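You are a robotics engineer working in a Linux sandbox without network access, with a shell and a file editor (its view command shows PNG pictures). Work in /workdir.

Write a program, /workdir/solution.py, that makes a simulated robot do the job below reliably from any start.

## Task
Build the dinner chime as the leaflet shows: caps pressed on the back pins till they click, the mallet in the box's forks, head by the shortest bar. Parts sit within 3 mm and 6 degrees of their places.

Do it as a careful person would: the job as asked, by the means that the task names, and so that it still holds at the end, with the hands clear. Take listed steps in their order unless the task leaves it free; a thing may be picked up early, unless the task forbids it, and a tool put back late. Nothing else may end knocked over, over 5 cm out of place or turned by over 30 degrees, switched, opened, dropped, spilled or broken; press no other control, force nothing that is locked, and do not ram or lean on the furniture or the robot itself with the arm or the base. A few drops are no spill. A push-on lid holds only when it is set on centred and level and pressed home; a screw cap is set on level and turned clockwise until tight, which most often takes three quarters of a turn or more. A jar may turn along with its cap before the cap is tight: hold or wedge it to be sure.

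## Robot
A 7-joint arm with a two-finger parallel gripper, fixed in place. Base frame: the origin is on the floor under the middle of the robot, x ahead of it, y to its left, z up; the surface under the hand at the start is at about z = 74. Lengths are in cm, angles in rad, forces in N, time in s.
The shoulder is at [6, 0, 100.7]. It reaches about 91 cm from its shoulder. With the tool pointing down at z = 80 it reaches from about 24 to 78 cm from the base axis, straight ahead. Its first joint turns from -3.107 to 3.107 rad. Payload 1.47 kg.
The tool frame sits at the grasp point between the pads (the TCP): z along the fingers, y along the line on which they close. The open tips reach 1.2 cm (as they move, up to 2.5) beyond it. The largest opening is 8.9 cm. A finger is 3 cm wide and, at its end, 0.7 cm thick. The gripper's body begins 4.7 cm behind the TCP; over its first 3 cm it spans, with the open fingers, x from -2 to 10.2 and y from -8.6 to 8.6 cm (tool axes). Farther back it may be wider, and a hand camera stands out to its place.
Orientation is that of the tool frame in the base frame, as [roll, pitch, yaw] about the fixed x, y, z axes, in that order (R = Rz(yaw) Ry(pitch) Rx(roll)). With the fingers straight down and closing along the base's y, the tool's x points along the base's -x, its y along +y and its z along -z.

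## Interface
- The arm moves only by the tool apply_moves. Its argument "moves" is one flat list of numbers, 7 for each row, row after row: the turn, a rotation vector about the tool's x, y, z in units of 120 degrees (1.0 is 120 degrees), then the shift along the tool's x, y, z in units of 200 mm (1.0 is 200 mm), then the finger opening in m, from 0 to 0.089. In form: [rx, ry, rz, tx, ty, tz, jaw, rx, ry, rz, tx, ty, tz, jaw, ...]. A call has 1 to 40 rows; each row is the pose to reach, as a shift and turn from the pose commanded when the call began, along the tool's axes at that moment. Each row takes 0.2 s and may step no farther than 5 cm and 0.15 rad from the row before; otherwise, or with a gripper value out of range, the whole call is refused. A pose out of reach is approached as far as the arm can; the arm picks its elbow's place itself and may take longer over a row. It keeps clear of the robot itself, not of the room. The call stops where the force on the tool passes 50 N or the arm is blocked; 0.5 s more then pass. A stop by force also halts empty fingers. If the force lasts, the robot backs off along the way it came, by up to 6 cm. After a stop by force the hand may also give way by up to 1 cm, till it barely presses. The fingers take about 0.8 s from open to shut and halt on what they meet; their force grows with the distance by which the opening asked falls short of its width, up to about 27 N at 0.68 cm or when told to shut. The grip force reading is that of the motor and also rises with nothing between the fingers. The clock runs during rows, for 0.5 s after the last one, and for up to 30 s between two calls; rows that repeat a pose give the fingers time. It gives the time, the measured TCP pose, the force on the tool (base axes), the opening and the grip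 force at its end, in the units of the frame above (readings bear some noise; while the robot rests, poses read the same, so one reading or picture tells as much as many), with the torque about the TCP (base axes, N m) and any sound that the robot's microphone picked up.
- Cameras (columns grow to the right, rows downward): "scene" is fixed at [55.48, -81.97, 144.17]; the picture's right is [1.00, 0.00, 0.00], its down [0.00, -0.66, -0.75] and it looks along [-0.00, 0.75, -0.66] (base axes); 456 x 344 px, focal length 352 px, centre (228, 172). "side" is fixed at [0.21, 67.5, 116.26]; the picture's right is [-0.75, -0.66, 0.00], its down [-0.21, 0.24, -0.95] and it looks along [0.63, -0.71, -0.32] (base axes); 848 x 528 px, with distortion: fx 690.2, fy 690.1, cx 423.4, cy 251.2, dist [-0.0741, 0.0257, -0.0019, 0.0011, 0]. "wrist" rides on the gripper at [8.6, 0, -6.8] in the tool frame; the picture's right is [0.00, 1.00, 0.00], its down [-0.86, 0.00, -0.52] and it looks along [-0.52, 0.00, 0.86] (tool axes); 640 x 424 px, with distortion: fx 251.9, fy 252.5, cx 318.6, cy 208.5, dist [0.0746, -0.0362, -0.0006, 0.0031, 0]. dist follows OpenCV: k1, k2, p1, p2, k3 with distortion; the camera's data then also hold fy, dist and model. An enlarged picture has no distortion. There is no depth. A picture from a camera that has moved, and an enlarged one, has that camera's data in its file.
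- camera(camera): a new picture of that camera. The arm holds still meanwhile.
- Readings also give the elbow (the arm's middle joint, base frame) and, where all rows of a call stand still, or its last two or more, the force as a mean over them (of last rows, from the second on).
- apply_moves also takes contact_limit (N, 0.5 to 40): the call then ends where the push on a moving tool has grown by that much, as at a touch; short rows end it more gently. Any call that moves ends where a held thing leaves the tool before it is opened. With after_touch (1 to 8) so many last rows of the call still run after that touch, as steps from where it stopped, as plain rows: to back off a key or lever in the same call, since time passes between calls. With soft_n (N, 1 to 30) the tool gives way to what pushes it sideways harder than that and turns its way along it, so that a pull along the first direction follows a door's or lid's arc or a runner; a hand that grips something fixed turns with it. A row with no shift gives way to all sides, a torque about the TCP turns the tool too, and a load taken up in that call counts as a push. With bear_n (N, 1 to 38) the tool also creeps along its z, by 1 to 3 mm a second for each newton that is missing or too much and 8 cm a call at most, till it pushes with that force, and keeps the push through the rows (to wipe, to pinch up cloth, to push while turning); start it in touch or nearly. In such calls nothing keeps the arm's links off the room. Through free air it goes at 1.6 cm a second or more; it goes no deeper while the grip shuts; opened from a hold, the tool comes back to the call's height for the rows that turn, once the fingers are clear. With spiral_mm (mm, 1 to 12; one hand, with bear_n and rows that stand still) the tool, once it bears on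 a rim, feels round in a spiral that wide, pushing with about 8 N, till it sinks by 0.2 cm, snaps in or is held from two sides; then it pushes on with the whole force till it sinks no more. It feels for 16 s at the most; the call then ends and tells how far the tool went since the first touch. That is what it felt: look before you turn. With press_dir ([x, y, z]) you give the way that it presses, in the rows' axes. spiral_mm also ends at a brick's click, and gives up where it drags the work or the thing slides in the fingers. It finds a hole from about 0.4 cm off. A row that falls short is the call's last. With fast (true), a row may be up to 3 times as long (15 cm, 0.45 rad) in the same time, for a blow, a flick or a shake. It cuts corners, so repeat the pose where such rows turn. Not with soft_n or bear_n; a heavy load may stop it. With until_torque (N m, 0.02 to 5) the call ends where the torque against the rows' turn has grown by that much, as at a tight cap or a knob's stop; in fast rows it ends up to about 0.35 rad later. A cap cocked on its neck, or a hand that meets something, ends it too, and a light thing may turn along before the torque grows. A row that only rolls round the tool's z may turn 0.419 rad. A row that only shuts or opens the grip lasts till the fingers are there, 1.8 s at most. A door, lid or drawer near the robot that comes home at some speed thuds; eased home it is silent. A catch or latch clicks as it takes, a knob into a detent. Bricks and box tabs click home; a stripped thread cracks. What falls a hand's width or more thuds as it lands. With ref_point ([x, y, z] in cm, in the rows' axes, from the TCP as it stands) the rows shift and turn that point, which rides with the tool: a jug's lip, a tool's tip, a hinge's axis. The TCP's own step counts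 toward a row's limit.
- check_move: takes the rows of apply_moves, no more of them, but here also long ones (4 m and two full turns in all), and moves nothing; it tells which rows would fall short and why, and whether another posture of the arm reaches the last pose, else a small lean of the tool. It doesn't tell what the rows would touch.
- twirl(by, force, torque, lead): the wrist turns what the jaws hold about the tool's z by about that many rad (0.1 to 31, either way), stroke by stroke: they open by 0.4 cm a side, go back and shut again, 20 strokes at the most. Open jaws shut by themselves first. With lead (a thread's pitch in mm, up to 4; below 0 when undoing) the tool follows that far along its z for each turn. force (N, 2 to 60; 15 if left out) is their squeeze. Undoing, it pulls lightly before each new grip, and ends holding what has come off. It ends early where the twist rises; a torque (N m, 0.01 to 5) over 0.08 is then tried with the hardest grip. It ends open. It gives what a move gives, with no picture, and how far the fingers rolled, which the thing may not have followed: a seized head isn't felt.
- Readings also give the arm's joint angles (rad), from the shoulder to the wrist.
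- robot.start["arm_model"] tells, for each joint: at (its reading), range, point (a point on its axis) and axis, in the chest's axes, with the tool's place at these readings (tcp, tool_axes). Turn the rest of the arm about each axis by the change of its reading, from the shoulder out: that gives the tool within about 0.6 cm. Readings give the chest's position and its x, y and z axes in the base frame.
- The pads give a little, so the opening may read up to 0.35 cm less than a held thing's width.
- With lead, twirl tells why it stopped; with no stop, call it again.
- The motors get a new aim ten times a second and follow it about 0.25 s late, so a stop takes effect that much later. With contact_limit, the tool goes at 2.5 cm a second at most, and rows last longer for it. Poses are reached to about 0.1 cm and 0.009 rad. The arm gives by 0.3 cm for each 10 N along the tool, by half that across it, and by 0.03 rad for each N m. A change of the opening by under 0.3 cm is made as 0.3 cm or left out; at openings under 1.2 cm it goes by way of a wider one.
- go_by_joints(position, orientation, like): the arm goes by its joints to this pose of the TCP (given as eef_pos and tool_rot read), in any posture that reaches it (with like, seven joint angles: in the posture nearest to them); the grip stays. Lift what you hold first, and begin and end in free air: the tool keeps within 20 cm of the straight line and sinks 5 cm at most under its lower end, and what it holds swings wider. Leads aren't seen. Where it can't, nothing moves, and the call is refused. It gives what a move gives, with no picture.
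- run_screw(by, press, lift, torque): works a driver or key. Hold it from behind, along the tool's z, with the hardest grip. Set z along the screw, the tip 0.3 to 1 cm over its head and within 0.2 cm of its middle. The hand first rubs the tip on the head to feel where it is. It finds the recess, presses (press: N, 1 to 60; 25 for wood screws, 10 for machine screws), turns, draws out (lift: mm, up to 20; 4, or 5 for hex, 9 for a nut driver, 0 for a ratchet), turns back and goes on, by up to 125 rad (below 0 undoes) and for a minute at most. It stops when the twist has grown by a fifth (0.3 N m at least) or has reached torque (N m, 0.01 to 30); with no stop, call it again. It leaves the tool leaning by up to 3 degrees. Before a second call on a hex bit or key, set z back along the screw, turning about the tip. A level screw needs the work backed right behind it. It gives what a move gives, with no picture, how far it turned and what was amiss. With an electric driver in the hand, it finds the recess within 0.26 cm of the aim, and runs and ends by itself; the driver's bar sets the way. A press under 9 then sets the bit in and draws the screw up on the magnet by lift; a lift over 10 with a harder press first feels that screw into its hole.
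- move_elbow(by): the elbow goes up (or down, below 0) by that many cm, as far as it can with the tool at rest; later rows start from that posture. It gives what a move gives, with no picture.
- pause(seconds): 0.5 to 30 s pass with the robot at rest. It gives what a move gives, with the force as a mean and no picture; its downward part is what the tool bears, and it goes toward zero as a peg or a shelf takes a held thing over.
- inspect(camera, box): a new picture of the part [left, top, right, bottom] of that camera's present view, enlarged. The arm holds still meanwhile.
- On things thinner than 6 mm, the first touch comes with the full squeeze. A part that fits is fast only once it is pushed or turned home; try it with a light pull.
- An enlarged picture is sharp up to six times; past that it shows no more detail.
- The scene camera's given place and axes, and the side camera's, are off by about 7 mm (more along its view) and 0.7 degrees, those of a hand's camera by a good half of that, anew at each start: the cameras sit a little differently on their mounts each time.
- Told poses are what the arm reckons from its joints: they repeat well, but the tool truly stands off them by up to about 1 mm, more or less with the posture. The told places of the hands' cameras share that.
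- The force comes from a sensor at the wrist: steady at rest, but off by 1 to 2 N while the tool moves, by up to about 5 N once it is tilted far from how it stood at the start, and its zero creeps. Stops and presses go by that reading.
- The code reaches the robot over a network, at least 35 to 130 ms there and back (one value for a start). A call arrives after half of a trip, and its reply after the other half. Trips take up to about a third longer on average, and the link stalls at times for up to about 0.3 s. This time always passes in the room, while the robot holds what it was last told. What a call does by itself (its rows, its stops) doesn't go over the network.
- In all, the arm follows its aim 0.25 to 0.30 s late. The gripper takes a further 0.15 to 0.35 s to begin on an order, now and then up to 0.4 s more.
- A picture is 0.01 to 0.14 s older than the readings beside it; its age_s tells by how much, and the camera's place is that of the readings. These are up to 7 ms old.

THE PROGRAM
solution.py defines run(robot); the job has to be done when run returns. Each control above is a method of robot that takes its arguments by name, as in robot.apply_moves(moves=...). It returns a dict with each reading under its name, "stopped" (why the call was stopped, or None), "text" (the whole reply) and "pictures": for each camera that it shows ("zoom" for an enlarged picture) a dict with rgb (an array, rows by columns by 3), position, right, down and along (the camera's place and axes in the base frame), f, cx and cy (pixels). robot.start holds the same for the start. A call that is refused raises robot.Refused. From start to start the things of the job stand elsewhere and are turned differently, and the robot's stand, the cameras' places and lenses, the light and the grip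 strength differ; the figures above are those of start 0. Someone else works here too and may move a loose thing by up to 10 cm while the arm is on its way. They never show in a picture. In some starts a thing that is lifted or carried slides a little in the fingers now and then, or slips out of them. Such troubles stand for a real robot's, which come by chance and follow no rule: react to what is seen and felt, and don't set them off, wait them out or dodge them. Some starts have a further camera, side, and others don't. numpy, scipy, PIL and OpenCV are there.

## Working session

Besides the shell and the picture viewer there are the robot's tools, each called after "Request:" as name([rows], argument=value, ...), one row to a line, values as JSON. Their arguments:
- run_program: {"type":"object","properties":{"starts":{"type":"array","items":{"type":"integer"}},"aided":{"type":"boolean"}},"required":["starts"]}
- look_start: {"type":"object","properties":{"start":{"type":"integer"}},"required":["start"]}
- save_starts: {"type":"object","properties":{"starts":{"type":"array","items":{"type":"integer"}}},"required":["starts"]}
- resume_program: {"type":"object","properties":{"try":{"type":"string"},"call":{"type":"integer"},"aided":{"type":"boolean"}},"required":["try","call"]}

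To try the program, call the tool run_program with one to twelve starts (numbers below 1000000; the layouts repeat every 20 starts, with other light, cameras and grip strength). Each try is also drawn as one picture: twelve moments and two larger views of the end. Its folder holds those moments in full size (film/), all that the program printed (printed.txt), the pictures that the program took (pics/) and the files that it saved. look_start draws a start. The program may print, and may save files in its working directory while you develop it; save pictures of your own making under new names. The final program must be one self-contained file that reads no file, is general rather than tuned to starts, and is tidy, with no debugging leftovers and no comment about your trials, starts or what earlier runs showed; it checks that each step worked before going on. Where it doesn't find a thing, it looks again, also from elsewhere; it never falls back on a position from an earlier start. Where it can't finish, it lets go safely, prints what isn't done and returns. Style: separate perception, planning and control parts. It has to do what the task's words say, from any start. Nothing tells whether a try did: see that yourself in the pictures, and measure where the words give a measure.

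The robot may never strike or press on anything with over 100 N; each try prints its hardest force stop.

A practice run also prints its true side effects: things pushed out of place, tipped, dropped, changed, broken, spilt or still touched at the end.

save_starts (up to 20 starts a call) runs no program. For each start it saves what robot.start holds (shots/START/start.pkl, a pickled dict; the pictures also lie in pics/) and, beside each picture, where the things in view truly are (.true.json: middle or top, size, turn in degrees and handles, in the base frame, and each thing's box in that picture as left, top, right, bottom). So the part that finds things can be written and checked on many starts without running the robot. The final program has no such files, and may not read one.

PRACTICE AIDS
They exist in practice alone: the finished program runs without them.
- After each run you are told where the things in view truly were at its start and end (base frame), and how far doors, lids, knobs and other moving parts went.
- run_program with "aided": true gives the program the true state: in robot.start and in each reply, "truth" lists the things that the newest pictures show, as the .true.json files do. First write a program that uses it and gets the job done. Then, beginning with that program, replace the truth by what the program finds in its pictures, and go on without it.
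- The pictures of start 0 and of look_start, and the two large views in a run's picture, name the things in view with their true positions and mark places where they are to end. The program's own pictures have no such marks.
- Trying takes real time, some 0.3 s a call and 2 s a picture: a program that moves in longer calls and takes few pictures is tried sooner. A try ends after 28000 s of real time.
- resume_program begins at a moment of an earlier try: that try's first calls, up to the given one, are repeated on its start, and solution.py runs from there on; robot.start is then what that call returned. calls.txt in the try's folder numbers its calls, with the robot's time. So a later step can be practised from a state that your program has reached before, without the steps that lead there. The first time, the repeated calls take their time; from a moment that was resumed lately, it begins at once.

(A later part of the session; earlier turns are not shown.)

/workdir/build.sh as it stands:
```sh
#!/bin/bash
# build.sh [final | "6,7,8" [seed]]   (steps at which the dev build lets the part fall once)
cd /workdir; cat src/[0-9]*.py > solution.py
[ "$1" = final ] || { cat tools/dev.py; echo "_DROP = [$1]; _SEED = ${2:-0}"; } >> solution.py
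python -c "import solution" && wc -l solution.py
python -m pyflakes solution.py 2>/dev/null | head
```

Request:
run_program(starts=[100,102,107,113], aided=true)

```text
start 100: the program ran to its end; ended at 2238 s after 1572 calls; force stops 0; side effects: none; picture: runs/020_start100/film.png
truly, at the start (base frame, cm): sound box middle [64.3, -3.7, 77.5], turned -90.0 degrees; cushion strip middle [58.9, -26.3, 74.5], turned -1.0 degrees; cushion strip middle [57.3, -30.5, 74.5], turned 2.0 degrees; longest chime bar middle [62.1, 25.1, 75.7], turned -120.0 degrees; long chime bar middle [67.8, 34.8, 75.7], turned -120.0 degrees; short chime bar middle [59.3, 20.3, 75.7], turned -120.0 degrees; shortest chime bar middle [64.9, 29.9, 75.7], turned -120.0 degrees; mallet middle [50.5, -45.8, 76.5], turned 1.0 degrees; pin cap middle [45.4, -39.8, 74.8], turned -58.0 degrees; pin cap middle [52.0, -36.1, 74.8], turned -107.0 degrees; pin cap middle [56.2, -36.5, 74.8], turned -64.0 degrees; pin cap middle [73.5, -44.1, 74.8], turned 99.0 degrees; bar rest middle [63.5, 27.5, 74.7], turned -120.0 degrees
truly, at the end (base frame, cm): sound box middle [66.8, -3.4, 77.5], turned -81.0 degrees; cushion strip middle [63.9, -3.8, 78.9], turned 104.0 degrees; cushion strip middle [72.6, -2.5, 78.9], turned 93.0 degrees; longest chime bar middle [67.0, 5.2, 79.7], turned -81.0 degrees; long chime bar middle [67.9, -0.4, 79.7], turned -82.0 degrees; short chime bar middle [70.2, 2.5, 80.1], turned -81.0 degrees; shortest chime bar middle [64.9, 29.9, 75.7], turned -120.0 degrees; mallet middle [50.5, -45.8, 76.5], turned 1.0 degrees; pin cap middle [45.4, -39.8, 74.8], turned -58.0 degrees; pin cap middle [52.0, -36.1, 74.8], turned -107.0 degrees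; pin cap middle [56.2, -36.5, 74.8], turned -64.0 degrees; pin cap middle [73.5, -44.1, 74.8], turned 99.0 degrees; bar rest middle [63.5, 27.5, 74.7], turned -120.0 degrees; leaflet middle [94.4, -19.2, 87.3], turned -83.0 degrees
[30] back cushion strip: a strip slipped out of the fingers
[71] front cushion strip: a strip slipped out of the fingers
[222] front cushion strip: the part could not be taken
[380] front cushion strip: the part could not be taken
[519] longest bar: a bar slipped out of the fingers
[560] long bar: a bar slipped out of the fingers
[601] short bar: a bar slipped out of the fingers
[765] short bar: the part could not be taken
[933] short bar: the part could not be taken
[1107] short bar: the part could not be taken
[1275] short bar: the part could not be taken
[1433] short bar: the part could not be taken
[1571] short bar: the part could not be taken
[1571] Not done (the short bar could not be seated): short bar, shortest bar, cap of the longest bar, cap of the long bar, cap of the short bar, cap of the shortest bar, mallet
t 2238 calls 1572 done 4

start 102: the program ran to its end; ended at 1945 s after 1252 calls; force stops 0; side effects: none; picture: runs/020_start102/film.png
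truly, at the start (base frame, cm): sound box middle [52.3, -40.4, 77.5], turned -144.0 degrees; cushion strip middle [41.8, -71.9, 74.5], turned -135.0 degrees; cushion strip middle [33.3, -57.7, 74.5], turned -47.0 degrees; longest chime bar middle [71.2, -20.4, 75.7], turned -141.0 degrees; long chime bar middle [79.9, -13.3, 75.7], turned -141.0 degrees; short chime bar middle [66.9, -23.9, 75.7], turned -141.0 degrees; shortest chime bar middle [75.5, -16.8, 75.7], turned -141.0 degrees; mallet middle [27.6, -67.0, 76.5], turned -55.0 degrees; pin cap middle [24.1, -33.1, 74.8], turned -16.0 degrees; pin cap middle [28.7, -37.0, 74.8], turned -161.0 degrees; pin cap middle [34.5, -65.6, 74.8], turned 96.0 degrees; pin cap middle [42.1, -57.5, 74.8], turned 74.0 degrees; bar rest middle [73.4, -18.6, 74.7], turned -141.0 degrees
truly, at the end (base frame, cm): sound box middle [52.3, -40.4, 77.5], turned -144.0 degrees; cushion strip middle [50.5, -38.0, 78.9], turned -139.0 degrees; cushion strip middle [55.7, -45.2, 78.9], turned 30.0 degrees; longest chime bar middle [60.0, -36.7, 79.7], turned -144.0 degrees; long chime bar middle [55.4, -40.0, 79.7], turned -144.0 degrees; short chime bar middle [50.8, -43.3, 79.7], turned -144.0 degrees; shortest chime bar middle [54.1, -42.3, 80.1], turned -144.0 degrees; mallet middle [27.6, -67.0, 76.5], turned -55.0 degrees; pin cap middle [24.1, -33.1, 74.8], turned -16.0 degrees; pin cap middle [28.7, -37.0, 74.8], turned -161.0 degrees; pin cap middle [34.5, -65.6, 74.8], turned 96.0 degrees; pin cap middle [42.1, -57.5, 74.8], turned 74.0 degrees; leaflet middle [69.1, -66.2, 87.3], turned -126.0 degrees; bar rest middle [73.4, -18.6, 74.7], turned -141.0 degrees; mallet holder middle [27.5, -66.7, 75.6], turned -55.0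 degrees
[29] back cushion strip: a strip slipped out of the fingers
[89] front cushion strip: a strip slipped out of the fingers
[150] longest bar: a bar slipped out of the fingers
[191] long bar: a bar slipped out of the fingers
[213] long bar: a bar slipped out of the fingers
[263] long bar: it did not go on
[314] short bar: a bar slipped out of the fingers
[418] shortest bar: a bar slipped out of the fingers
[557] shortest bar: the part could not be taken
[695] shortest bar: the part could not be taken
[833] shortest bar: the part could not be taken
[971] shortest bar: the part could not be taken
[1115] shortest bar: the part could not be taken
[1251] shortest bar: the part could not be taken
[1251] Not done (the shortest bar could not be seated): shortest bar, cap of the longest bar, cap of the long bar, cap of the short bar, cap of the shortest bar, mallet
t 1944 calls 1252 done 5

start 107: the program ran to its end; ended at 1243 s after 734 calls; force stops 0; side effects: none; picture: runs/020_start107/film.png
truly, at the start (base frame, cm): sound box middle [66.5, 6.6, 77.5], turned -176.0 degrees; cushion strip middle [43.9, 5.0, 74.5], turned 78.0 degrees; cushion strip middle [61.9, -10.3, 74.5], turned 1.0 degrees; longest chime bar middle [57.9, 36.5, 75.7], turned -109.0 degrees; long chime bar middle [61.6, 47.1, 75.7], turned -109.0 degrees; short chime bar middle [56.1, 31.2, 75.7], turned -109.0 degrees; shortest chime bar middle [59.7, 41.8, 75.7], turned -109.0 degrees; mallet middle [52.9, -27.7, 76.5], turned 21.0 degrees; pin cap middle [55.3, -14.6, 74.8], turned -124.0 degrees; pin cap middle [70.2, -17.4, 74.8], turned -85.0 degrees; pin cap middle [75.8, -13.6, 74.8], turned -72.0 degrees; pin cap middle [65.8, -23.2, 74.8], turned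 24.0 degrees; mallet holder middle [52.6, -27.8, 75.6], turned 21.0 degrees
truly, at the end (base frame, cm): sound box middle [62.9, 6.6, 77.5], turned -174.0 degrees; cushion strip middle [62.6, 9.5, 78.9], turned 12.0 degrees; cushion strip middle [63.5, 0.7, 78.9], turned 1.0 degrees; longest chime bar middle [71.5, 5.9, 79.7], turned -174.0 degrees; long chime bar middle [57.9, 42.4, 75.7], turned -109.0 degrees; short chime bar middle [60.3, 4.9, 79.7], turned -174.0 degrees; shortest chime bar middle [57.0, 6.0, 79.7], turned 6.0 degrees; mallet middle [52.9, -27.7, 76.5], turned 21.0 degrees; pin cap middle [55.3, -14.6, 74.8], turned -124.0 degrees; pin cap middle [70.2, -17.4, 74.8], turned -85.0 degrees; pin cap middle [75.8, -13.6, 74.8], turned -72.0 degrees; pin cap middle [65.8, -23.2, 74.8], turned 24.0 degrees; bar rest middle [59.0, 39.3, 74.7], turned -109.0 degrees; leaflet middle [95.0, 20.2, 87.3], turned -95.0 degrees
[30] back cushion strip: a strip slipped out of the fingers
[95] front cushion strip: a strip slipped out of the fingers
[162] longest bar: a bar slipped out of the fingers
[203] long bar: a bar slipped out of the fingers
[246] short bar: a bar slipped out of the fingers
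[287] shortest bar: a bar slipped out of the fingers
[451] shortest bar: the part could not be taken
[524] shortest bar: the box is not to be seen
[563] shortest bar: the box is not to be seen
[602] shortest bar: the box is not to be seen
[664] shortest bar: it did not go on
[728] shortest bar: it did not go on
[728] Not done (the shortest bar could not be seated): shortest bar, cap of the longest bar, cap of the long bar, cap of the short bar, cap of the shortest bar, mallet
t 1243 calls 734 done 5

start 113: the program ran to its end; ended at 957 s after 570 calls; force stops 0; side effects: none; picture: runs/020_start113/film.png
truly, at the start (base frame, cm): sound box middle [68.0, -5.7, 77.5], turned -84.0 degrees; cushion strip middle [57.7, -26.6, 74.5], turned -6.0 degrees; cushion strip middle [59.0, -31.9, 74.5], turned 178.0 degrees; longest chime bar middle [61.2, 22.1, 75.7], turned -83.0 degrees; long chime bar middle [59.9, 33.3, 75.7], turned -83.0 degrees; short chime bar middle [61.8, 16.6, 75.7], turned -83.0 degrees; shortest chime bar middle [60.5, 27.7, 75.7], turned -83.0 degrees; mallet middle [59.8, -42.5, 76.5], turned -2.0 degrees; pin cap middle [42.5, -36.3, 74.8], turned -80.0 degrees; pin cap middle [53.5, -37.3, 74.8], turned -51.0 degrees; pin cap middle [77.7, -32.8, 74.8], turned -114.0 degrees; pin cap middle [85.6, -32.0, 74.8], turned 58.0 degrees; mallet holder middle [59.5, -42.5, 75.6], turned -2.0 degrees
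truly, at the end (base frame, cm): sound box middle [67.8, -5.7, 77.5], turned -84.0 degrees; cushion strip middle [64.9, -5.9, 78.9], turned 102.0 degrees; cushion strip middle [73.7, -5.1, 78.9], turned -90.0 degrees; longest chime bar middle [68.4, 2.8, 79.7], turned -85.0 degrees; long chime bar middle [69.0, -2.8, 79.7], turned -85.0 degrees; short chime bar middle [69.5, -8.3, 79.7], turned 95.0 degrees; shortest chime bar middle [70.1, -13.9, 79.7], turned -85.0 degrees; mallet middle [56.9, -6.7, 80.3], turned -84.0 degrees; pin cap middle [73.7, -2.3, 81.0], turned -30.0 degrees; pin cap middle [73.7, 3.3, 81.0], turned -17.0 degrees; pin cap middle [73.7, -7.9, 81.0], turned -96.0 degrees; pin cap middle [73.7, -13.5, 81.0], turned 36.0 degrees; leaflet middle [93.1, -0.6, 87.3], turned -91.0 degrees; bar rest middle [61.4, -32.2, 74.7], turned 176.0 degrees; mallet holder middle [59.5, -42.5, 75.6], turned -2.0 degrees
[29] back cushion strip: a strip slipped out of the fingers
[59] back cushion strip: it did not go on
[107] front cushion strip: a strip slipped out of the fingers
[148] longest bar: a bar slipped out of the fingers
[208] long bar: a bar slipped out of the fingers
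[229] long bar: a bar slipped out of the fingers
[270] short bar: a bar slipped out of the fingers
[352] shortest bar: a bar slipped out of the fingers
[468] mallet: a mallet slipped out of the fingers
[504] mallet: it did not go on
[570] The dinner chime is built.
t 957 calls 570 done 11
```

```bash
cd /workdir && python tools/story.py 020_start100 600 770 | cut -c1-220 | head -70
```

```text
601 PRINT short bar: a bar slipped out of the fingers 
601 ===== short bar table_z 73.98 ex 
614 fit(67.95 0.45 80.15 t2 s0.65) T[67.8 0.4 80.2] t17 y-84.0 P(c2.0 l-2 t5) take614 ex 
635 fit(68.02 0.55 80.53 t29 s0.85) T[68.0 0.4 80.2] t18 y-84.0 nudge635 drag637 ex 
652 fit(68.10 0.43 80.01 t1 s0.59) T[68.0 0.4 80.2] t18 y-84.0 P(c5.5 l21 t6) take652 ex 
673 fit(68.26 0.78 80.09 t1 s0.67) T[68.2 0.7 80.1] t16 y-84.0 P(c6.0 l-0 t6) take673 ex 
694 fit(68.35 0.58 80.15 t2 s0.63) T[68.2 0.5 80.2] t18 y-84.0 P(c7.5 l20 t5) take694 ex 
715 fit(68.47 0.54 79.99 t1 s0.58) T[68.3 0.6 80.2] t18 y-84.0 P(c12.8 l-0 t6) take715 ex 
736 fit(68.51 0.97 79.98 t0 s0.64) T[68.4 0.9 80.1] t15 y-84.0 P(c14.4 l22 t6) take736 ex 
757 fit(68.62 0.75 80.14 t1 s0.64) T[68.5 0.7 80.2] t16 y-84.0 P(c14.0 l-1 t5) take757 
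765 PRINT short bar: the part could not be taken 
765 ===== short bar table_z 73.98 ex
```

View /workdir/runs/020_start100/film.png

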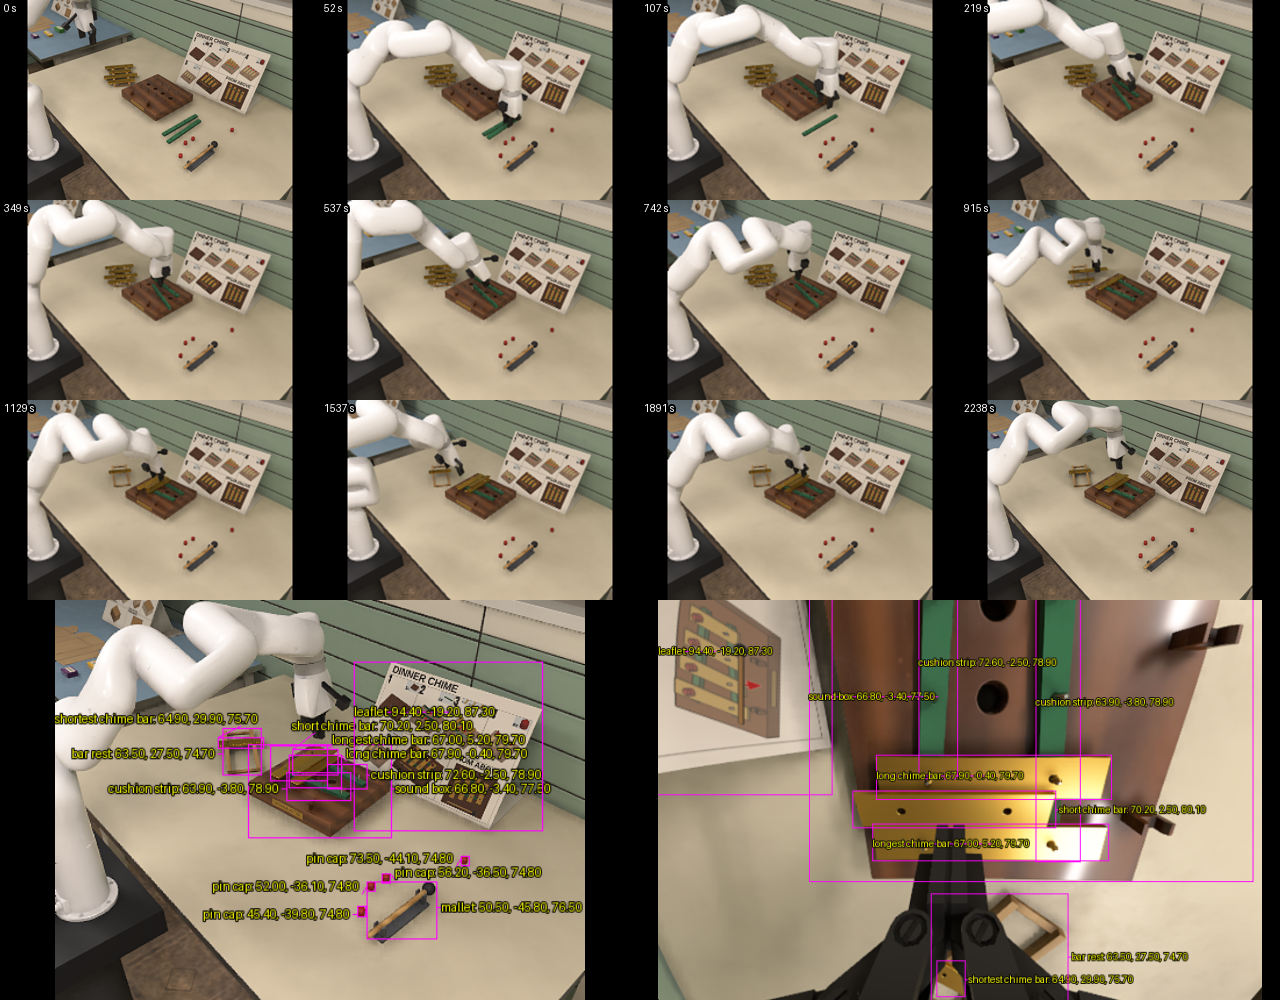

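```bash
cd /workdir && python tools/story.py 020_start107 150 730 | cut -c1-260 | head -60; python tools/story.py 020_start102 410 560 | cut -c1-220 | head -20;  python tools/story.py 020_start100 70 520 | cut -c1-220 | head -40
```

```text
confirm150 
151 ===== longest bar table_z 73.96 P(c0.7 l-0 t-55) take151 seat159 
160 FORCED DROP 4 
162 PRINT longest bar: a bar slipped out of the fingers 
162 ===== longest bar table_z 73.96 ex 
174 fit(66.90 27.29 75.77 t9 s0.81) T[66.9 27.3 75.7] t8 y-125.0 P(c1.1 l0 t-59) take174 seat182 T! confirm191 
192 ===== long bar table_z 73.96 P(c1.5 l15 t-60) take192 seat200 
201 FORCED DROP 2 
203 PRINT long bar: a bar slipped out of the fingers 
203 ===== long bar table_z 73.96 ex 
217 fit(65.54 39.12 76.30 t0 s0.65) T[65.7 39.0 76.3] t0 y-124.0 P(c1.7 l15 t-67) take217 seat225 T! confirm234 
235 ===== short bar table_z 73.96 P(c0.1 l-0 t-51) take235 seat243 
244 FORCED DROP 2 
246 PRINT short bar: a bar slipped out of the fingers 
246 ===== short bar table_z 73.96 ex 
258 fit(61.20 24.49 74.32 t1 s0.81) T[61.3 24.4 74.3] t0 y-101.0 P(c3.0 l0 t-35) take258 seat266 T! confirm275 
276 ===== shortest bar table_z 73.96 P(c0.1 l-0 t-58) take276 seat284 
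285 FORCED DROP 12 
287 PRINT shortest bar: a bar slipped out of the fingers 
287 ===== shortest bar table_z 73.96 ex empty 
300 fit(61.39 6.13 80.43 t1 s0.71) T[61.5 6.0 80.2] t167 y-1.0 P(c1.3 l-0 t-97) take300 ex 
321 fit(61.17 6.18 80.17 t0 s0.83) T[61.3 6.0 80.1] t168 y-1.0 P(c2.4 l-8 t83) take321 ex 
342 fit(60.08 6.15 79.78 t2 s0.89) T[60.1 6.1 79.7] t180 y4.0 nudge342 drag344 T! bear ex 
361 fit(60.06 6.10 79.80 t2 s0.85) T[60.1 6.1 79.7] t180 y4.0 nudge361 drag363 T! bear ex 
382 fit(56.63 6.02 79.96 t2 s0.81) T[56.6 5.9 79.7] t180 y7.0 P(c5.1 l-6 t-90) take382 empty ex 
403 fit(57.01 6.04 79.93 t1 s0.64) T[57.0 5.9 79.7] t180 y6.0 P(c6.0 l7 t89) take403 T! ex 
424 fit(56.99 6.03 79.91 t1 s0.69) T[57.0 5.9 79.7] t180 y6.0 nudge424 drag426 T! bear ex 
443 fit(70.96 9.18 80.37 t7 s0.83) T[71.4 6.1 79.7] t0 y-173.0 P(c0.4 l-2 t-93) take443 empty 
451 PRINT shortest bar: the part could not be taken 
451 ===== shortest bar table_z 73.96 ex 
464 fit(66.49 7.64 80.64 t16 s0.82) T[66.9 5.6 79.7] t0 y-173.0 P(c1.9 l10 t84) take464 empty ex 
485 fit(56.99 6.02 79.97 t0 s0.57) T[57.0 5.9 79.7] t180 y6.0 P(c6.8 l-15 t89) take485 empty ex 
506 fit(65.51 7.50 79.95 t3 s0.82) T[65.8 5.4 79.7] t0 y-174.0 P(c0.6 l10 t-92) take506 seat514 
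524 PRINT shortest bar: the box is not to be seen put_down524 T! 
529 ===== shortest bar table_z 73.96 ex 
545 fit(59.84 41.83 75.75 t0 s0.75) T[61.8 41.1 75.7] t0 y-110.0 P(c0.8 l0 t-58) take545 seat553 
563 PRINT shortest bar: the box is not to be seen put_down563 T! 
568 ===== shortest bar table_z 73.96 ex 
584 fit(59.99 41.76 75.78 t0 s0.77) T[61.9 41.0 75.7] t0 y-110.0 P(c0.8 l0 t-58) take584 seat592 
602 PRINT shortest bar: the box is not to be seen put_down602 T! 
607 ===== shortest bar table_z 73.96 ex 
623 fit(63.52 40.49 75.72 t0 s0.76) T[61.7 41.1 75.7] t0 y-109.0 P(c2.8 l15 t-55) take623 seat631 
664 PRINT shortest bar: it did not go on put_down664 T! 
669 ===== shortest bar table_z 73.96 ex 
685 fit(59.67 41.94 75.68 t0 s0.70) T[57.9 42.5 75.7] t0 y-110.0 P(c0.8 l-0 t-58) take685 seat693 
728 PRINT shortest bar: it did not go on 
728 PRINT Not done (the shortest bar could not be seated): shortest bar, c put_down728
seat415 
416 FORCED DROP 12 
418 PRINT shortest bar: a bar slipped out of the fingers 
418 ===== shortest bar table_z 73.98 ex 
430 fit(54.25 -42.02 80.29 t28 s0.73) T[54.4 -42.0 80.2] t18 y-144.0 nudge430 drag432 ex 
447 fit(54.38 -42.00 80.05 t1 s0.61) T[54.4 -42.0 80.2] t18 y-144.0 P(c2.3 l-8 t-12) take447 empty ex 
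468 fit(53.97 -42.41 80.11 t27 s0.54) T[54.1 -42.3 80.1] t14 y-144.0 nudge468 drag470 ex 
485 fit(54.00 -42.34 80.23 t28 s0.57) T[54.1 -42.3 80.1] t14 y-144.0 nudge485 drag487 ex 
502 fit(53.97 -42.32 80.20 t28 s0.56) T[54.1 -42.3 80.1] t14 y-144.0 nudge502 drag504 ex 
519 fit(53.97 -42.33 80.24 t28 s0.59) T[54.1 -42.3 80.1] t14 y-144.0 nudge519 drag521 ex 
536 fit(53.96 -42.36 80.17 t28 s0.51) T[54.1 -42.3 80.1] t14 y-144.0 nudge536 drag538 ex 
553 fit(54.00 -42.33 80.24 t28 s0.55) T[54.1 -42.3 80.1] t14 y-144.0 nudge553 drag555 
557 PRINT shortest bar: the part could not be taken 
557 ===== shortest bar table_z 73.98 ex

71 PRINT front cushion strip: a strip slipped out of the fingers 
71 ===== front cushion strip table_z 73.98 ex 
83 fit(62.60 -8.81 79.37 t90 s0.80) T[62.5 -8.9 79.3] t90 y72.0 nudge83 drag85 T! bear ex 
102 fit(62.60 -8.82 79.41 t90 s0.90) T[62.5 -8.9 79.3] t90 y72.0 nudge102 drag104 T! bear ex 
121 fit(62.62 -8.81 79.32 t90 s0.90) T[62.5 -8.9 79.3] t90 y72.0 nudge121 drag123 T! bear ex 
140 fit(62.61 -8.81 79.34 t90 s0.89) T[62.5 -8.9 79.3] t90 y72.0 nudge140 drag142 T! bear ex 
159 fit(62.60 -8.82 79.39 t90 s0.89) T[62.5 -8.8 79.3] t90 y72.0 nudge159 drag161 T! bear ex 
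178 fit(62.58 -8.79 79.36 t90 s0.90) T[62.5 -8.8 79.3] t90 y72.0 nudge178 drag180 T! bear ex 
197 fit(62.59 -8.79 79.37 t90 s0.91) T[62.5 -8.8 79.3] t90 y71.0 nudge197 drag199 T! bear ex 
216 fit(62.59 -8.82 79.38 t90 s0.97) T[62.5 -8.8 79.3] t90 y71.0 nudge216 drag218 T! bear 
222 PRINT front cushion strip: the part could not be taken 
222 ===== front cushion strip table_z 73.98 ex 
235 fit(62.59 -8.78 79.30 t90 s0.91) T[62.5 -8.8 79.3] t90 y71.0 nudge235 drag237 T! bear ex 
254 fit(62.57 -8.79 79.37 t90 s0.91) T[62.5 -8.8 79.3] t90 y71.0 nudge254 drag257 T! bear ex 
275 fit(62.53 -8.81 79.35 t90 s0.89) T[62.5 -8.8 79.3] t90 y71.0 nudge275 drag277 T! bear ex 
294 fit(61.97 -8.65 79.40 t90 s0.87) T[61.9 -8.7 79.3] t90 y75.0 nudge294 drag296 T! bear ex 
313 fit(62.10 -8.78 79.41 t90 s0.89) T[62.0 -8.8 79.3] t90 y75.0 nudge313 drag315 T! bear ex 
334 fit(64.34 -9.59 79.37 t90 s0.95) T[64.3 -9.6 79.3] t90 y80.0 nudge334 drag336 T! bear ex 
353 fit(64.76 -9.61 78.94 t0 s0.71) T[64.5 -9.6 79.4] t109 y78.0 P(c0.8 l-0 t-86) take353 ex 
374 fit(64.69 -9.65 79.38 t90 s0.96) T[64.6 -9.7 79.3] t90 y79.0 nudge374 drag376 T! bear 
380 PRINT front cushion strip: the part could not be taken 
380 ===== front cushion strip table_z 73.98 ex 
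393 fit(65.03 -9.76 79.40 t90 s0.97) T[65.0 -9.8 79.3] t90 y80.0 nudge393 drag395 T! bear ex 
412 fit(65.06 -9.78 79.38 t90 s0.86) T[65.0 -9.8 79.3] t90 y80.0 nudge412 drag414 T! bear ex 
431 fit(64.76 -9.77 79.38 t90 s0.87) T[64.7 -9.8 79.3] t90 y82.0 nudge431 drag433 T! bear ex 
450 fit(65.10 -9.87 78.52 t0 s0.81) T[64.9 -9.8 79.4] t112 y80.0 P(c1.9 l-8 t83) take450 ex 
471 fit(65.15 -9.79 79.36 t90 s0.97) T[65.1 -9.8 79.3] t90 y79.0 nudge471 drag473 T! bear ex 
490 fit(65.12 -9.74 79.00 t0 s0.98) T[65.1 -9.8 78.9] t180 y76.0 P(c1.7 l22 t-89) take490 seat498 T! confirm507 
508 ===== longest bar table_z 73.98 P(c0.1 l-0 t-55) take508 seat516 
517 FORCED DROP 4 
519 PRINT longest bar: a bar slipped out of the fingers 
519 ===== longest bar table_z 73.98 ex
```

```bash
cd /workdir && ./build.sh
```

```text
2115 solution.py
```

Request:
run_program(starts=[120,121,122,123,124,125,126,127,128,129,130,131], aided=true)

```text
start 120: the program ran to its end; ended at 440 s after 272 calls; force stops 0; side effects: none; picture: runs/021_start120/film.png
truly, at the start (base frame, cm): sound box middle [64.3, -3.7, 77.5], turned -90.0 degrees; cushion strip middle [58.9, -26.3, 74.5], turned -1.0 degrees; cushion strip middle [57.3, -30.5, 74.5], turned 2.0 degrees; longest chime bar middle [62.1, 25.1, 75.7], turned -120.0 degrees; long chime bar middle [67.8, 34.8, 75.7], turned -120.0 degrees; short chime bar middle [59.3, 20.3, 75.7], turned -120.0 degrees; shortest chime bar middle [64.9, 29.9, 75.7], turned -120.0 degrees; mallet middle [50.5, -45.8, 76.5], turned 1.0 degrees; pin cap middle [45.4, -39.8, 74.8], turned -58.0 degrees; pin cap middle [52.0, -36.1, 74.8], turned -107.0 degrees; pin cap middle [56.2, -36.5, 74.8], turned -64.0 degrees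; pin cap middle [73.5, -44.1, 74.8], turned 99.0 degrees; bar rest middle [63.5, 27.5, 74.7], turned -120.0 degrees
truly, at the end (base frame, cm): sound box middle [55.5, -1.1, 77.5], turned -89.0 degrees; cushion strip middle [52.6, -1.1, 78.9], turned 96.0 degrees; cushion strip middle [61.4, -1.1, 78.9], turned 85.0 degrees; longest chime bar middle [57.0, 7.3, 79.7], turned -90.0 degrees; long chime bar middle [56.9, 1.8, 79.7], turned -89.0 degrees; short chime bar middle [57.1, -3.9, 79.7], turned -89.0 degrees; shortest chime bar middle [57.1, -9.4, 79.7], turned -89.0 degrees; mallet middle [44.6, -1.2, 80.3], turned -89.0 degrees; pin cap middle [61.6, 1.8, 81.0], turned -5.0 degrees; pin cap middle [62.1, 7.4, 81.0], turned -54.0 degrees; pin cap middle [61.1, -3.8, 81.0], turned -28.0 degrees; pin cap middle [60.6, -9.4, 81.0], turned 152.0 degrees; bar rest middle [63.5, 27.5, 74.7], turned -120.0 degrees
[53] front cushion strip: a strip slipped out of the fingers
[272] The dinner chime is built.
t 439 calls 272 done 11

start 121: the program ran to its end; ended at 395 s after 246 calls; force stops 0; side effects: none; picture: runs/021_start121/film.png
truly, at the start (base frame, cm): sound box middle [65.8, -4.9, 77.5], turned -85.0 degrees; cushion strip middle [40.4, -21.3, 74.5], turned -28.0 degrees; cushion strip middle [68.4, -25.7, 74.5], turned -15.0 degrees; longest chime bar middle [70.1, 24.4, 75.7], turned -84.0 degrees; long chime bar middle [68.8, 35.5, 75.7], turned -84.0 degrees; short chime bar middle [70.7, 18.8, 75.7], turned -84.0 degrees; shortest chime bar middle [69.5, 29.9, 75.7], turned -84.0 degrees; mallet middle [69.2, -45.4, 76.5], turned -27.0 degrees; pin cap middle [40.0, -29.7, 74.8], turned -94.0 degrees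; pin cap middle [53.9, -29.6, 74.8], turned 92.0 degrees; pin cap middle [56.4, -34.7, 74.8], turned -73.0 degrees; pin cap middle [76.3, -36.0, 74.8], turned -83.0 degrees
truly, at the end (base frame, cm): sound box middle [65.8, -4.9, 77.5], turned -85.0 degrees; cushion strip middle [71.7, -4.3, 78.9], turned 89.0 degrees; cushion strip middle [62.9, -5.1, 78.9], turned -79.0 degrees; longest chime bar middle [66.6, 3.7, 79.7], turned -85.0 degrees; long chime bar middle [67.1, -1.9, 79.7], turned -85.0 degrees; short chime bar middle [67.6, -7.5, 79.7], turned -85.0 degrees; shortest chime bar middle [68.1, -13.0, 79.7], turned -85.0 degrees; mallet middle [55.0, -5.8, 80.3], turned -85.0 degrees; pin cap middle [71.7, -7.1, 81.0], turned -57.0 degrees; pin cap middle [71.8, 4.1, 81.0], turned 127.0 degrees; pin cap middle [71.7, -1.5, 81.0], turned -38.0 degrees; pin cap middle [73.2, -12.8, 80.8], turned -88.0 degrees; leaflet middle [93.1, -5.1, 87.3], turned -83.0 degrees; bar rest middle [69.8, 27.1, 74.7], turned -84.0 degrees
[246] Not seen in place: cap of the shortest bar
t 395 calls 246 done 11

start 122: the program ran to its end; ended at 457 s after 281 calls; force stops 0; side effects: none; picture: runs/021_start122/film.png
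truly, at the start (base frame, cm): sound box middle [52.3, -40.4, 77.5], turned -144.0 degrees; cushion strip middle [41.8, -71.9, 74.5], turned -135.0 degrees; cushion strip middle [33.3, -57.7, 74.5], turned -47.0 degrees; longest chime bar middle [71.2, -20.4, 75.7], turned -141.0 degrees; long chime bar middle [79.9, -13.3, 75.7], turned -141.0 degrees; short chime bar middle [66.9, -23.9, 75.7], turned -141.0 degrees; shortest chime bar middle [75.5, -16.8, 75.7], turned -141.0 degrees; mallet middle [27.6, -67.0, 76.5], turned -55.0 degrees; pin cap middle [24.1, -33.1, 74.8], turned -16.0 degrees; pin cap middle [28.7, -37.0, 74.8], turned -161.0 degrees; pin cap middle [34.5, -65.6, 74.8], turned 96.0 degrees; pin cap middle [42.1, -57.5, 74.8], turned 74.0 degrees
truly, at the end (base frame, cm): sound box middle [50.7, -35.2, 77.5], turned -143.0 degrees; cushion strip middle [49.0, -32.9, 78.9], turned -138.0 degrees; cushion strip middle [54.2, -40.0, 78.9], turned 31.0 degrees; longest chime bar middle [58.4, -31.4, 79.7], turned -143.0 degrees; long chime bar middle [53.9, -34.7, 79.7], turned -143.0 degrees; short chime bar middle [49.5, -38.1, 79.7], turned -143.0 degrees; shortest chime bar middle [45.0, -41.5, 79.7], turned -143.0 degrees; mallet middle [44.3, -26.5, 80.3], turned -143.0 degrees; pin cap middle [51.9, -41.4, 81.0], turned 7.0 degrees; pin cap middle [47.1, -44.3, 81.0], turned -153.0 degrees; pin cap middle [61.5, -35.6, 81.0], turned 118.0 degrees; pin cap middle [56.7, -38.5, 81.0], turned 103.0 degrees; leaflet middle [69.1, -66.2, 87.3], turned -126.0 degrees; bar rest middle [73.4, -18.6, 74.7], turned -141.0 degrees; mallet holder middle [27.4, -66.8, 75.6], turned -54.0 degrees
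[281] The dinner chime is built.
t 456 calls 281 done 11

start 123: the program ran to its end; ended at 369 s after 238 calls; force stops 0; side effects: none; picture: runs/021_start123/film.png
truly, at the start (base frame, cm): sound box middle [64.6, -6.6, 77.5], turned 17.0 degrees; cushion strip middle [37.3, -19.3, 74.5], turned -110.0 degrees; cushion strip middle [55.9, -31.5, 74.5], turned 5.0 degrees; longest chime bar middle [54.1, 22.2, 75.7], turned -101.0 degrees; long chime bar middle [56.3, 33.1, 75.7], turned -101.0 degrees; short chime bar middle [53.0, 16.7, 75.7], turned -101.0 degrees; shortest chime bar middle [55.2, 27.6, 75.7], turned -101.0 degrees; mallet middle [58.8, -44.9, 76.5], turned -7.0 degrees; pin cap middle [49.6, -37.3, 74.8], turned -81.0 degrees; pin cap middle [57.2, -39.4, 74.8], turned -90.0 degrees; pin cap middle [69.5, -31.0, 74.8], turned -20.0 degrees; pin cap middle [57.1, -26.4, 74.8], turned -168.0 degrees; bar rest middle [54.7, 24.9, 74.7], turned -101.0 degrees
truly, at the end (base frame, cm): sound box middle [64.6, -6.6, 77.5], turned 17.0 degrees; cushion strip middle [62.8, -1.0, 78.9], turned -168.0 degrees; cushion strip middle [65.4, -9.4, 78.9], turned 23.0 degrees; longest chime bar middle [56.2, -7.6, 79.7], turned -162.0 degrees; long chime bar middle [61.4, -6.0, 79.7], turned -163.0 degrees; short chime bar middle [66.8, -4.3, 79.7], turned -163.0 degrees; shortest chime bar middle [72.2, -2.7, 79.7], turned -163.0 degrees; mallet middle [67.9, -17.0, 80.3], turned 17.0 degrees; pin cap middle [60.1, -1.5, 81.0], turned -44.0 degrees; pin cap middle [54.6, -2.7, 81.0], turned -59.0 degrees; pin cap middle [71.2, 0.7, 81.0], turned 7.0 degrees; pin cap middle [65.6, -0.4, 81.0], turned -143.0 degrees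; leaflet middle [95.3, -5.2, 87.3], turned -96.0 degrees; bar rest middle [54.7, 24.9, 74.7], turned -101.0 degrees; mallet holder middle [58.5, -44.9, 75.6], turned -7.0 degrees
[238] The dinner chime is built.
t 369 calls 238 done 11

start 124: the program ran to its end; ended at 575 s after 311 calls; force stops 0; side effects: none; picture: runs/021_start124/film.png
truly, at the start (base frame, cm): sound box middle [52.9, -46.8, 77.5], turned -138.0 degrees; cushion strip middle [34.5, -64.4, 74.5], turned 130.0 degrees; cushion strip middle [24.8, -31.6, 74.5], turned -118.0 degrees; longest chime bar middle [63.0, -17.0, 75.7], turned -142.0 degrees; long chime bar middle [71.8, -10.1, 75.7], turned -142.0 degrees; short chime bar middle [58.6, -20.5, 75.7], turned -142.0 degrees; shortest chime bar middle [67.4, -13.6, 75.7], turned -142.0 degrees; mallet middle [26.0, -79.5, 76.5], turned -84.0 degrees; pin cap middle [13.3, -62.6, 74.8], turned 78.0 degrees; pin cap middle [29.0, -50.5, 74.8], turned 0.0 degrees; pin cap middle [21.1, -55.5, 74.8], turned -26.0 degrees; pin cap middle [40.9, -77.7, 74.8], turned -156.0 degrees; bar rest middle [65.2, -15.3, 74.7], turned -142.0 degrees
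truly, at the end (base frame, cm): sound box middle [52.5, -46.7, 77.5], turned -139.0 degrees; cushion strip middle [50.5, -44.5, 78.9], turned -133.0 degrees; cushion strip middle [56.3, -51.2, 78.9], turned 36.0 degrees; longest chime bar middle [59.7, -42.4, 79.7], turned -139.0 degrees; long chime bar middle [55.6, -46.0, 79.7], turned -139.0 degrees; short chime bar middle [51.4, -49.7, 79.7], turned -139.0 degrees; shortest chime bar middle [47.1, -53.3, 79.7], turned -138.0 degrees; mallet middle [45.4, -38.5, 80.3], turned -139.0 degrees; pin cap middle [54.1, -52.8, 81.0], turned 119.0 degrees; pin cap middle [63.2, -46.3, 81.0], turned 20.0 degrees; pin cap middle [58.6, -49.5, 81.0], turned 4.0 degrees; pin cap middle [49.5, -56.0, 81.0], turned -174.0 degrees; leaflet middle [68.8, -67.7, 87.3], turned -130.0 degrees; bar rest middle [65.2, -15.3, 74.7], turned -142.0 degrees
[73] front cushion strip: it did not go on
[311] The dinner chime is built.
t 575 calls 311 done 11

start 125: the program ran to its end; ended at 419 s after 259 calls; force stops 0; side effects: none; picture: runs/021_start125/film.png
truly, at the start (base frame, cm): sound box middle [66.9, -9.3, 77.5], turned 3.0 degrees; cushion strip middle [40.1, -21.2, 74.5], turned 111.0 degrees; cushion strip middle [74.6, -26.9, 74.5], turned 0.0 degrees; longest chime bar middle [52.2, 18.1, 75.7], turned -104.0 degrees; long chime bar middle [55.0, 29.0, 75.7], turned -104.0 degrees; short chime bar middle [50.9, 12.7, 75.7], turned -104.0 degrees; shortest chime bar middle [53.6, 23.5, 75.7], turned -104.0 degrees; mallet middle [53.8, -43.6, 76.5], turned 7.0 degrees; pin cap middle [59.1, -31.2, 74.8], turned -69.0 degrees; pin cap middle [54.0, -36.1, 74.8], turned -66.0 degrees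; pin cap middle [59.5, -38.3, 74.8], turned -87.0 degrees; pin cap middle [73.9, -39.8, 74.8], turned -107.0 degrees; bar rest middle [52.9, 20.8, 74.7], turned -104.0 degrees
truly, at the end (base frame, cm): sound box middle [67.0, -9.3, 77.5], turned 3.0 degrees; cushion strip middle [66.8, -3.5, 78.9], turned 177.0 degrees; cushion strip middle [67.1, -12.3, 78.9], turned 8.0 degrees; longest chime bar middle [58.6, -8.3, 79.7], turned -177.0 degrees; long chime bar middle [64.2, -8.0, 79.7], turned -177.0 degrees; short chime bar middle [69.8, -7.8, 79.7], turned -177.0 degrees; shortest chime bar middle [75.3, -7.5, 79.7], turned 2.0 degrees; mallet middle [67.5, -20.2, 80.3], turned 2.0 degrees; pin cap middle [63.9, -3.3, 81.0], turned -38.0 degrees; pin cap middle [58.3, -3.0, 81.0], turned -34.0 degrees; pin cap middle [69.5, -3.6, 81.0], turned -60.0 degrees; pin cap middle [75.1, -3.9, 81.0], turned -84.0 degrees; leaflet middle [93.2, -2.3, 87.3], turned -89.0 degrees; bar rest middle [52.9, 20.8, 74.7], turned -104.0 degrees; mallet holder middle [53.5, -43.7, 75.6], turned 7.0 degrees
[259] The dinner chime is built.
t 419 calls 259 done 11

start 126: the program ran to its end; ended at 408 s after 251 calls; force stops 0; side effects: none; picture: runs/021_start126/film.png
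truly, at the start (base frame, cm): sound box middle [61.7, -8.9, 77.5], turned -88.0 degrees; cushion strip middle [61.6, -25.2, 74.5], turned 0.0 degrees; cushion strip middle [51.3, -30.5, 74.5], turned -7.0 degrees; longest chime bar middle [54.6, 18.7, 75.7], turned -123.0 degrees; long chime bar middle [60.7, 28.0, 75.7], turned -123.0 degrees; short chime bar middle [51.5, 14.0, 75.7], turned -123.0 degrees; shortest chime bar middle [57.7, 23.3, 75.7], turned -123.0 degrees; mallet middle [67.7, -47.5, 76.5], turned -16.0 degrees; pin cap middle [56.1, -41.0, 74.8], turned -108.0 degrees; pin cap middle [57.6, -37.1, 74.8], turned -30.0 degrees; pin cap middle [71.5, -30.7, 74.8], turned -94.0 degrees; pin cap middle [81.0, -26.5, 74.8], turned -87.0 degrees; bar rest middle [56.1, 21.0, 74.7], turned -123.0 degrees
truly, at the end (base frame, cm): sound box middle [61.7, -8.9, 77.5], turned -88.0 degrees; cushion strip middle [58.8, -8.9, 78.9], turned 97.0 degrees; cushion strip middle [67.6, -8.7, 78.9], turned 86.0 degrees; longest chime bar middle [62.9, -0.4, 79.7], turned -89.0 degrees; long chime bar middle [63.2, -6.0, 79.7], turned -89.0 degrees; short chime bar middle [63.3, -11.6, 79.7], turned -89.0 degrees; shortest chime bar middle [63.5, -17.2, 79.7], turned -89.0 degrees; mallet middle [50.8, -9.2, 80.3], turned -89.0 degrees; pin cap middle [67.8, -5.9, 81.0], turned -83.0 degrees; pin cap middle [68.2, -0.3, 81.0], turned 8.0 degrees; pin cap middle [67.4, -11.5, 81.0], turned -78.0 degrees; pin cap middle [68.6, -17.1, 80.8], turned -85.0 degrees; leaflet middle [89.7, -1.0, 87.3], turned -90.0 degrees; bar rest middle [56.1, 21.0, 74.7], turned -123.0 degrees
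[251] Not seen in place: cap of the shortest bar
t 408 calls 251 done 11

start 127: the program ran to its end; ended at 392 s after 248 calls; force stops 0; side effects: none; picture: runs/021_start127/film.png
truly, at the start (base frame, cm): sound box middle [66.5, 6.6, 77.5], turned -176.0 degrees; cushion strip middle [43.9, 5.1, 74.5], turned 78.0 degrees; cushion strip middle [61.9, -10.3, 74.5], turned 1.0 degrees; longest chime bar middle [57.9, 36.5, 75.7], turned -109.0 degrees; long chime bar middle [61.5, 47.1, 75.7], turned -109.0 degrees; short chime bar middle [56.0, 31.2, 75.7], turned -109.0 degrees; shortest chime bar middle [59.7, 41.8, 75.7], turned -109.0 degrees; mallet middle [52.9, -27.7, 76.5], turned 21.0 degrees; pin cap middle [55.3, -14.6, 74.8], turned -124.0 degrees; pin cap middle [70.2, -17.3, 74.8], turned -85.0 degrees; pin cap middle [75.8, -13.6, 74.8], turned -72.0 degrees; pin cap middle [65.8, -23.1, 74.8], turned 24.0 degrees
truly, at the end (base frame, cm): sound box middle [66.5, 6.6, 77.5], turned -176.0 degrees; cushion strip middle [67.0, 0.7, 78.9], turned -1.0 degrees; cushion strip middle [66.3, 9.4, 78.9], turned 10.0 degrees; longest chime bar middle [75.0, 5.8, 79.7], turned -176.0 degrees; long chime bar middle [69.5, 5.3, 79.7], turned -176.0 degrees; short chime bar middle [63.8, 4.8, 79.7], turned -176.0 degrees; shortest chime bar middle [58.3, 4.4, 79.7], turned -176.0 degrees; mallet middle [65.8, 17.4, 80.3], turned -176.0 degrees; pin cap middle [69.8, 0.6, 81.0], turned -113.0 degrees; pin cap middle [75.4, 0.5, 81.0], turned -40.0 degrees; pin cap middle [58.5, 0.9, 81.0], turned -58.0 degrees; pin cap middle [64.1, 0.7, 81.0], turned 39.0 degrees; leaflet middle [95.0, 20.2, 87.3], turned -95.0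 degrees; bar rest middle [58.8, 39.2, 74.7], turned -109.0 degrees; mallet holder middle [52.7, -27.8, 75.6], turned 21.0 degrees
[248] The dinner chime is built.
t 392 calls 248 done 11

start 128: the program ran to its end; ended at 387 s after 246 calls; force stops 0; side effects: none; picture: runs/021_start128/film.png
truly, at the start (base frame, cm): sound box middle [52.1, -45.2, 77.5], turned -118.0 degrees; cushion strip middle [41.9, -67.3, 74.5], turned -43.0 degrees; cushion strip middle [20.1, -35.7, 74.5], turned 120.0 degrees; longest chime bar middle [65.9, -17.7, 75.7], turned -115.0 degrees; long chime bar middle [70.7, -7.6, 75.7], turned -115.0 degrees; short chime bar middle [63.5, -22.8, 75.7], turned -115.0 degrees; shortest chime bar middle [68.3, -12.7, 75.7], turned -115.0 degrees; mallet middle [22.0, -64.3, 76.5], turned -38.0 degrees; pin cap middle [32.2, -52.8, 74.8], turned -145.0 degrees; pin cap middle [25.4, -53.8, 74.8], turned -132.0 degrees; pin cap middle [29.5, -63.3, 74.8], turned -135.0 degrees; pin cap middle [34.1, -65.7, 74.8], turned -137.0 degrees; bar rest middle [67.1, -15.2, 74.7], turned -115.0 degrees
truly, at the end (base frame, cm): sound box middle [52.1, -45.2, 77.5], turned -118.0 degrees; cushion strip middle [49.6, -43.8, 78.9], turned -112.0 degrees; cushion strip middle [57.3, -48.0, 78.9], turned -124.0 degrees; longest chime bar middle [57.4, -38.5, 79.7], turned -118.0 degrees; long chime bar middle [54.8, -43.4, 79.7], turned -118.0 degrees; short chime bar middle [52.2, -48.3, 79.7], turned -118.0 degrees; shortest chime bar middle [49.5, -53.3, 79.7], turned -118.0 degrees; mallet middle [42.5, -40.1, 80.3], turned -118.0 degrees; pin cap middle [52.6, -55.0, 81.0], turned 178.0 degrees; pin cap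 middle [55.7, -50.3, 81.0], turned -102.0 degrees; pin cap middle [58.8, -45.6, 81.0], turned -99.0 degrees; pin cap middle [62.0, -40.9, 81.0], turned -107.0 degrees; leaflet middle [74.5, -63.7, 87.3], turned -133.0 degrees; bar rest middle [67.1, -15.2, 74.7], turned -115.0 degrees
[246] The dinner chime is built.
t 387 calls 246 done 11

start 129: the program ran to its end; ended at 373 s after 240 calls; force stops 0; side effects: none; picture: runs/021_start129/film.png
truly, at the start (base frame, cm): sound box middle [64.0, 2.9, 77.5], turned -88.0 degrees; cushion strip middle [42.9, -0.2, 74.5], turned -107.0 degrees; cushion strip middle [58.5, -17.2, 74.5], turned 178.0 degrees; longest chime bar middle [55.6, 30.1, 75.7], turned -85.0 degrees; long chime bar middle [54.5, 41.2, 75.7], turned -85.0 degrees; short chime bar middle [56.1, 24.5, 75.7], turned -85.0 degrees; shortest chime bar middle [55.1, 35.6, 75.7], turned -85.0 degrees; mallet middle [55.9, -36.0, 76.5], turned -29.0 degrees; pin cap middle [44.1, -23.4, 74.8], turned -128.0 degrees; pin cap middle [70.0, -23.9, 74.8], turned 113.0 degrees; pin cap middle [64.1, -24.0, 74.8], turned -104.0 degrees; pin cap middle [80.9, -33.3, 74.8], turned 29.0 degrees; bar rest middle [55.3, 32.8, 74.7], turned -85.0 degrees
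truly, at the end (base frame, cm): sound box middle [64.0, 2.9, 77.5], turned -88.0 degrees; cushion strip middle [69.8, 3.0, 78.9], turned -93.0 degrees; cushion strip middle [61.1, 2.7, 78.9], turned -82.0 degrees; longest chime bar middle [65.1, 11.3, 79.7], turned -88.0 degrees; long chime bar middle [65.3, 5.7, 79.7], turned -88.0 degrees; short chime bar middle [65.7, 0.1, 79.7], turned -88.0 degrees; shortest chime bar middle [65.8, -5.5, 79.7], turned -88.0 degrees; mallet middle [53.1, 2.3, 80.3], turned -88.0 degrees; pin cap middle [69.7, 0.3, 81.0], turned -90.0 degrees; pin cap middle [70.1, 5.9, 81.0], turned 140.0 degrees; pin cap middle [70.4, 11.5, 81.0], turned -66.0 degrees; pin cap middle [69.4, -5.3, 81.0], turned 26.0 degrees; leaflet middle [90.6, 10.7, 87.3], turned -95.0 degrees; bar rest middle [55.3, 32.8, 74.7], turned -85.0 degrees; mallet holder middle [55.7, -35.9, 75.6], turned -29.0 degrees
[240] The dinner chime is built.
t 373 calls 240 done 11

start 130: the program ran to its end; ended at 394 s after 248 calls; force stops 0; side effects: none; picture: runs/021_start130/film.png
truly, at the start (base frame, cm): sound box middle [65.0, -4.6, 77.5], turned -89.0 degrees; cushion strip middle [65.9, -23.6, 74.5], turned 7.0 degrees; cushion strip middle [43.3, -17.2, 74.5], turned -94.0 degrees; longest chime bar middle [72.7, 23.5, 75.7], turned -61.0 degrees; long chime bar middle [67.2, 33.2, 75.7], turned -61.0 degrees; short chime bar middle [75.4, 18.6, 75.7], turned -61.0 degrees; shortest chime bar middle [69.9, 28.4, 75.7], turned -61.0 degrees; mallet middle [68.5, -45.8, 76.5], turned 4.0 degrees; pin cap middle [52.6, -43.4, 74.8], turned -155.0 degrees; pin cap middle [51.7, -39.8, 74.8], turned -84.0 degrees; pin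 cap middle [55.7, -36.4, 74.8], turned -95.0 degrees; pin cap middle [69.6, -37.3, 74.8], turned 26.0 degrees; bar rest middle [71.3, 25.9, 74.7], turned -61.0 degrees
truly, at the end (base frame, cm): sound box middle [65.0, -4.6, 77.5], turned -89.0 degrees; cushion strip middle [62.1, -4.7, 78.9], turned 97.0 degrees; cushion strip middle [70.9, -4.5, 78.9], turned -94.0 degrees; longest chime bar middle [66.3, 3.8, 79.7], turned -89.0 degrees; long chime bar middle [66.5, -1.7, 79.7], turned -89.0 degrees; short chime bar middle [66.5, -7.3, 79.7], turned -89.0 degrees; shortest chime bar middle [66.7, -12.9, 79.7], turned -89.0 degrees; mallet middle [54.2, -4.7, 80.3], turned -89.0 degrees; pin cap middle [70.7, -7.2, 81.0], turned -117.0 degrees; pin cap middle [70.3, -12.8, 81.0], turned -60.0 degrees; pin cap middle [71.6, 4.0, 81.0], turned -50.0 degrees; pin cap middle [71.2, -1.6, 81.0], turned 60.0 degrees; leaflet middle [92.7, -15.1, 87.3], turned -93.0 degrees; bar rest middle [71.3, 25.9, 74.7], turned -61.0 degrees
[248] The dinner chime is built.
t 394 calls 248 done 11

start 131: the program ran to its end; ended at 427 s after 252 calls; force stops 0; side effects: none; picture: runs/021_start131/film.png
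truly, at the start (base frame, cm): sound box middle [59.9, -6.3, 77.5], turned -169.0 degrees; cushion strip middle [60.9, -25.3, 74.5], turned -5.0 degrees; cushion strip middle [70.0, -31.7, 74.5], turned -2.0 degrees; longest chime bar middle [52.9, 22.1, 75.7], turned -78.0 degrees; long chime bar middle [50.6, 33.1, 75.7], turned -78.0 degrees; short chime bar middle [54.1, 16.6, 75.7], turned -78.0 degrees; shortest chime bar middle [51.7, 27.6, 75.7], turned -78.0 degrees; mallet middle [50.6, -45.2, 76.5], turned 3.0 degrees; pin cap middle [43.7, -29.0, 74.8], turned 43.0 degrees; pin cap middle [55.4, -32.8, 74.8], turned -57.0 degrees; pin cap middle [58.2, -38.0, 74.8], turned -91.0 degrees; pin cap middle [76.0, -38.3, 74.8], turned -104.0 degrees; bar rest middle [52.3, 24.8, 74.7], turned -78.0 degrees
truly, at the end (base frame, cm): sound box middle [59.9, -6.3, 77.5], turned -169.0 degrees; cushion strip middle [60.9, -12.1, 78.9], turned 5.0 degrees; cushion strip middle [59.3, -3.5, 78.9], turned 17.0 degrees; longest chime bar middle [68.4, -6.3, 79.7], turned -169.0 degrees; long chime bar middle [62.9, -7.3, 79.7], turned -169.0 degrees; short chime bar middle [57.4, -8.4, 79.7], turned -169.0 degrees; shortest chime bar middle [52.0, -9.4, 79.7], turned -169.0 degrees; mallet middle [58.0, 4.4, 80.3], turned -169.0 degrees; pin cap middle [58.2, -12.4, 81.0], turned 73.0 degrees; pin cap middle [63.8, -11.9, 81.0], turned -39.0 degrees; pin cap middle [69.4, -11.4, 81.0], turned -66.0 degrees; pin cap middle [52.6, -12.9, 81.0], turned -56.0 degrees; leaflet middle [89.4, -5.1, 87.3], turned -92.0 degrees; bar rest middle [52.3, 24.8, 74.7], turned -78.0 degrees
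[252] The dinner chime is built.
t 427 calls 252 done 11
```

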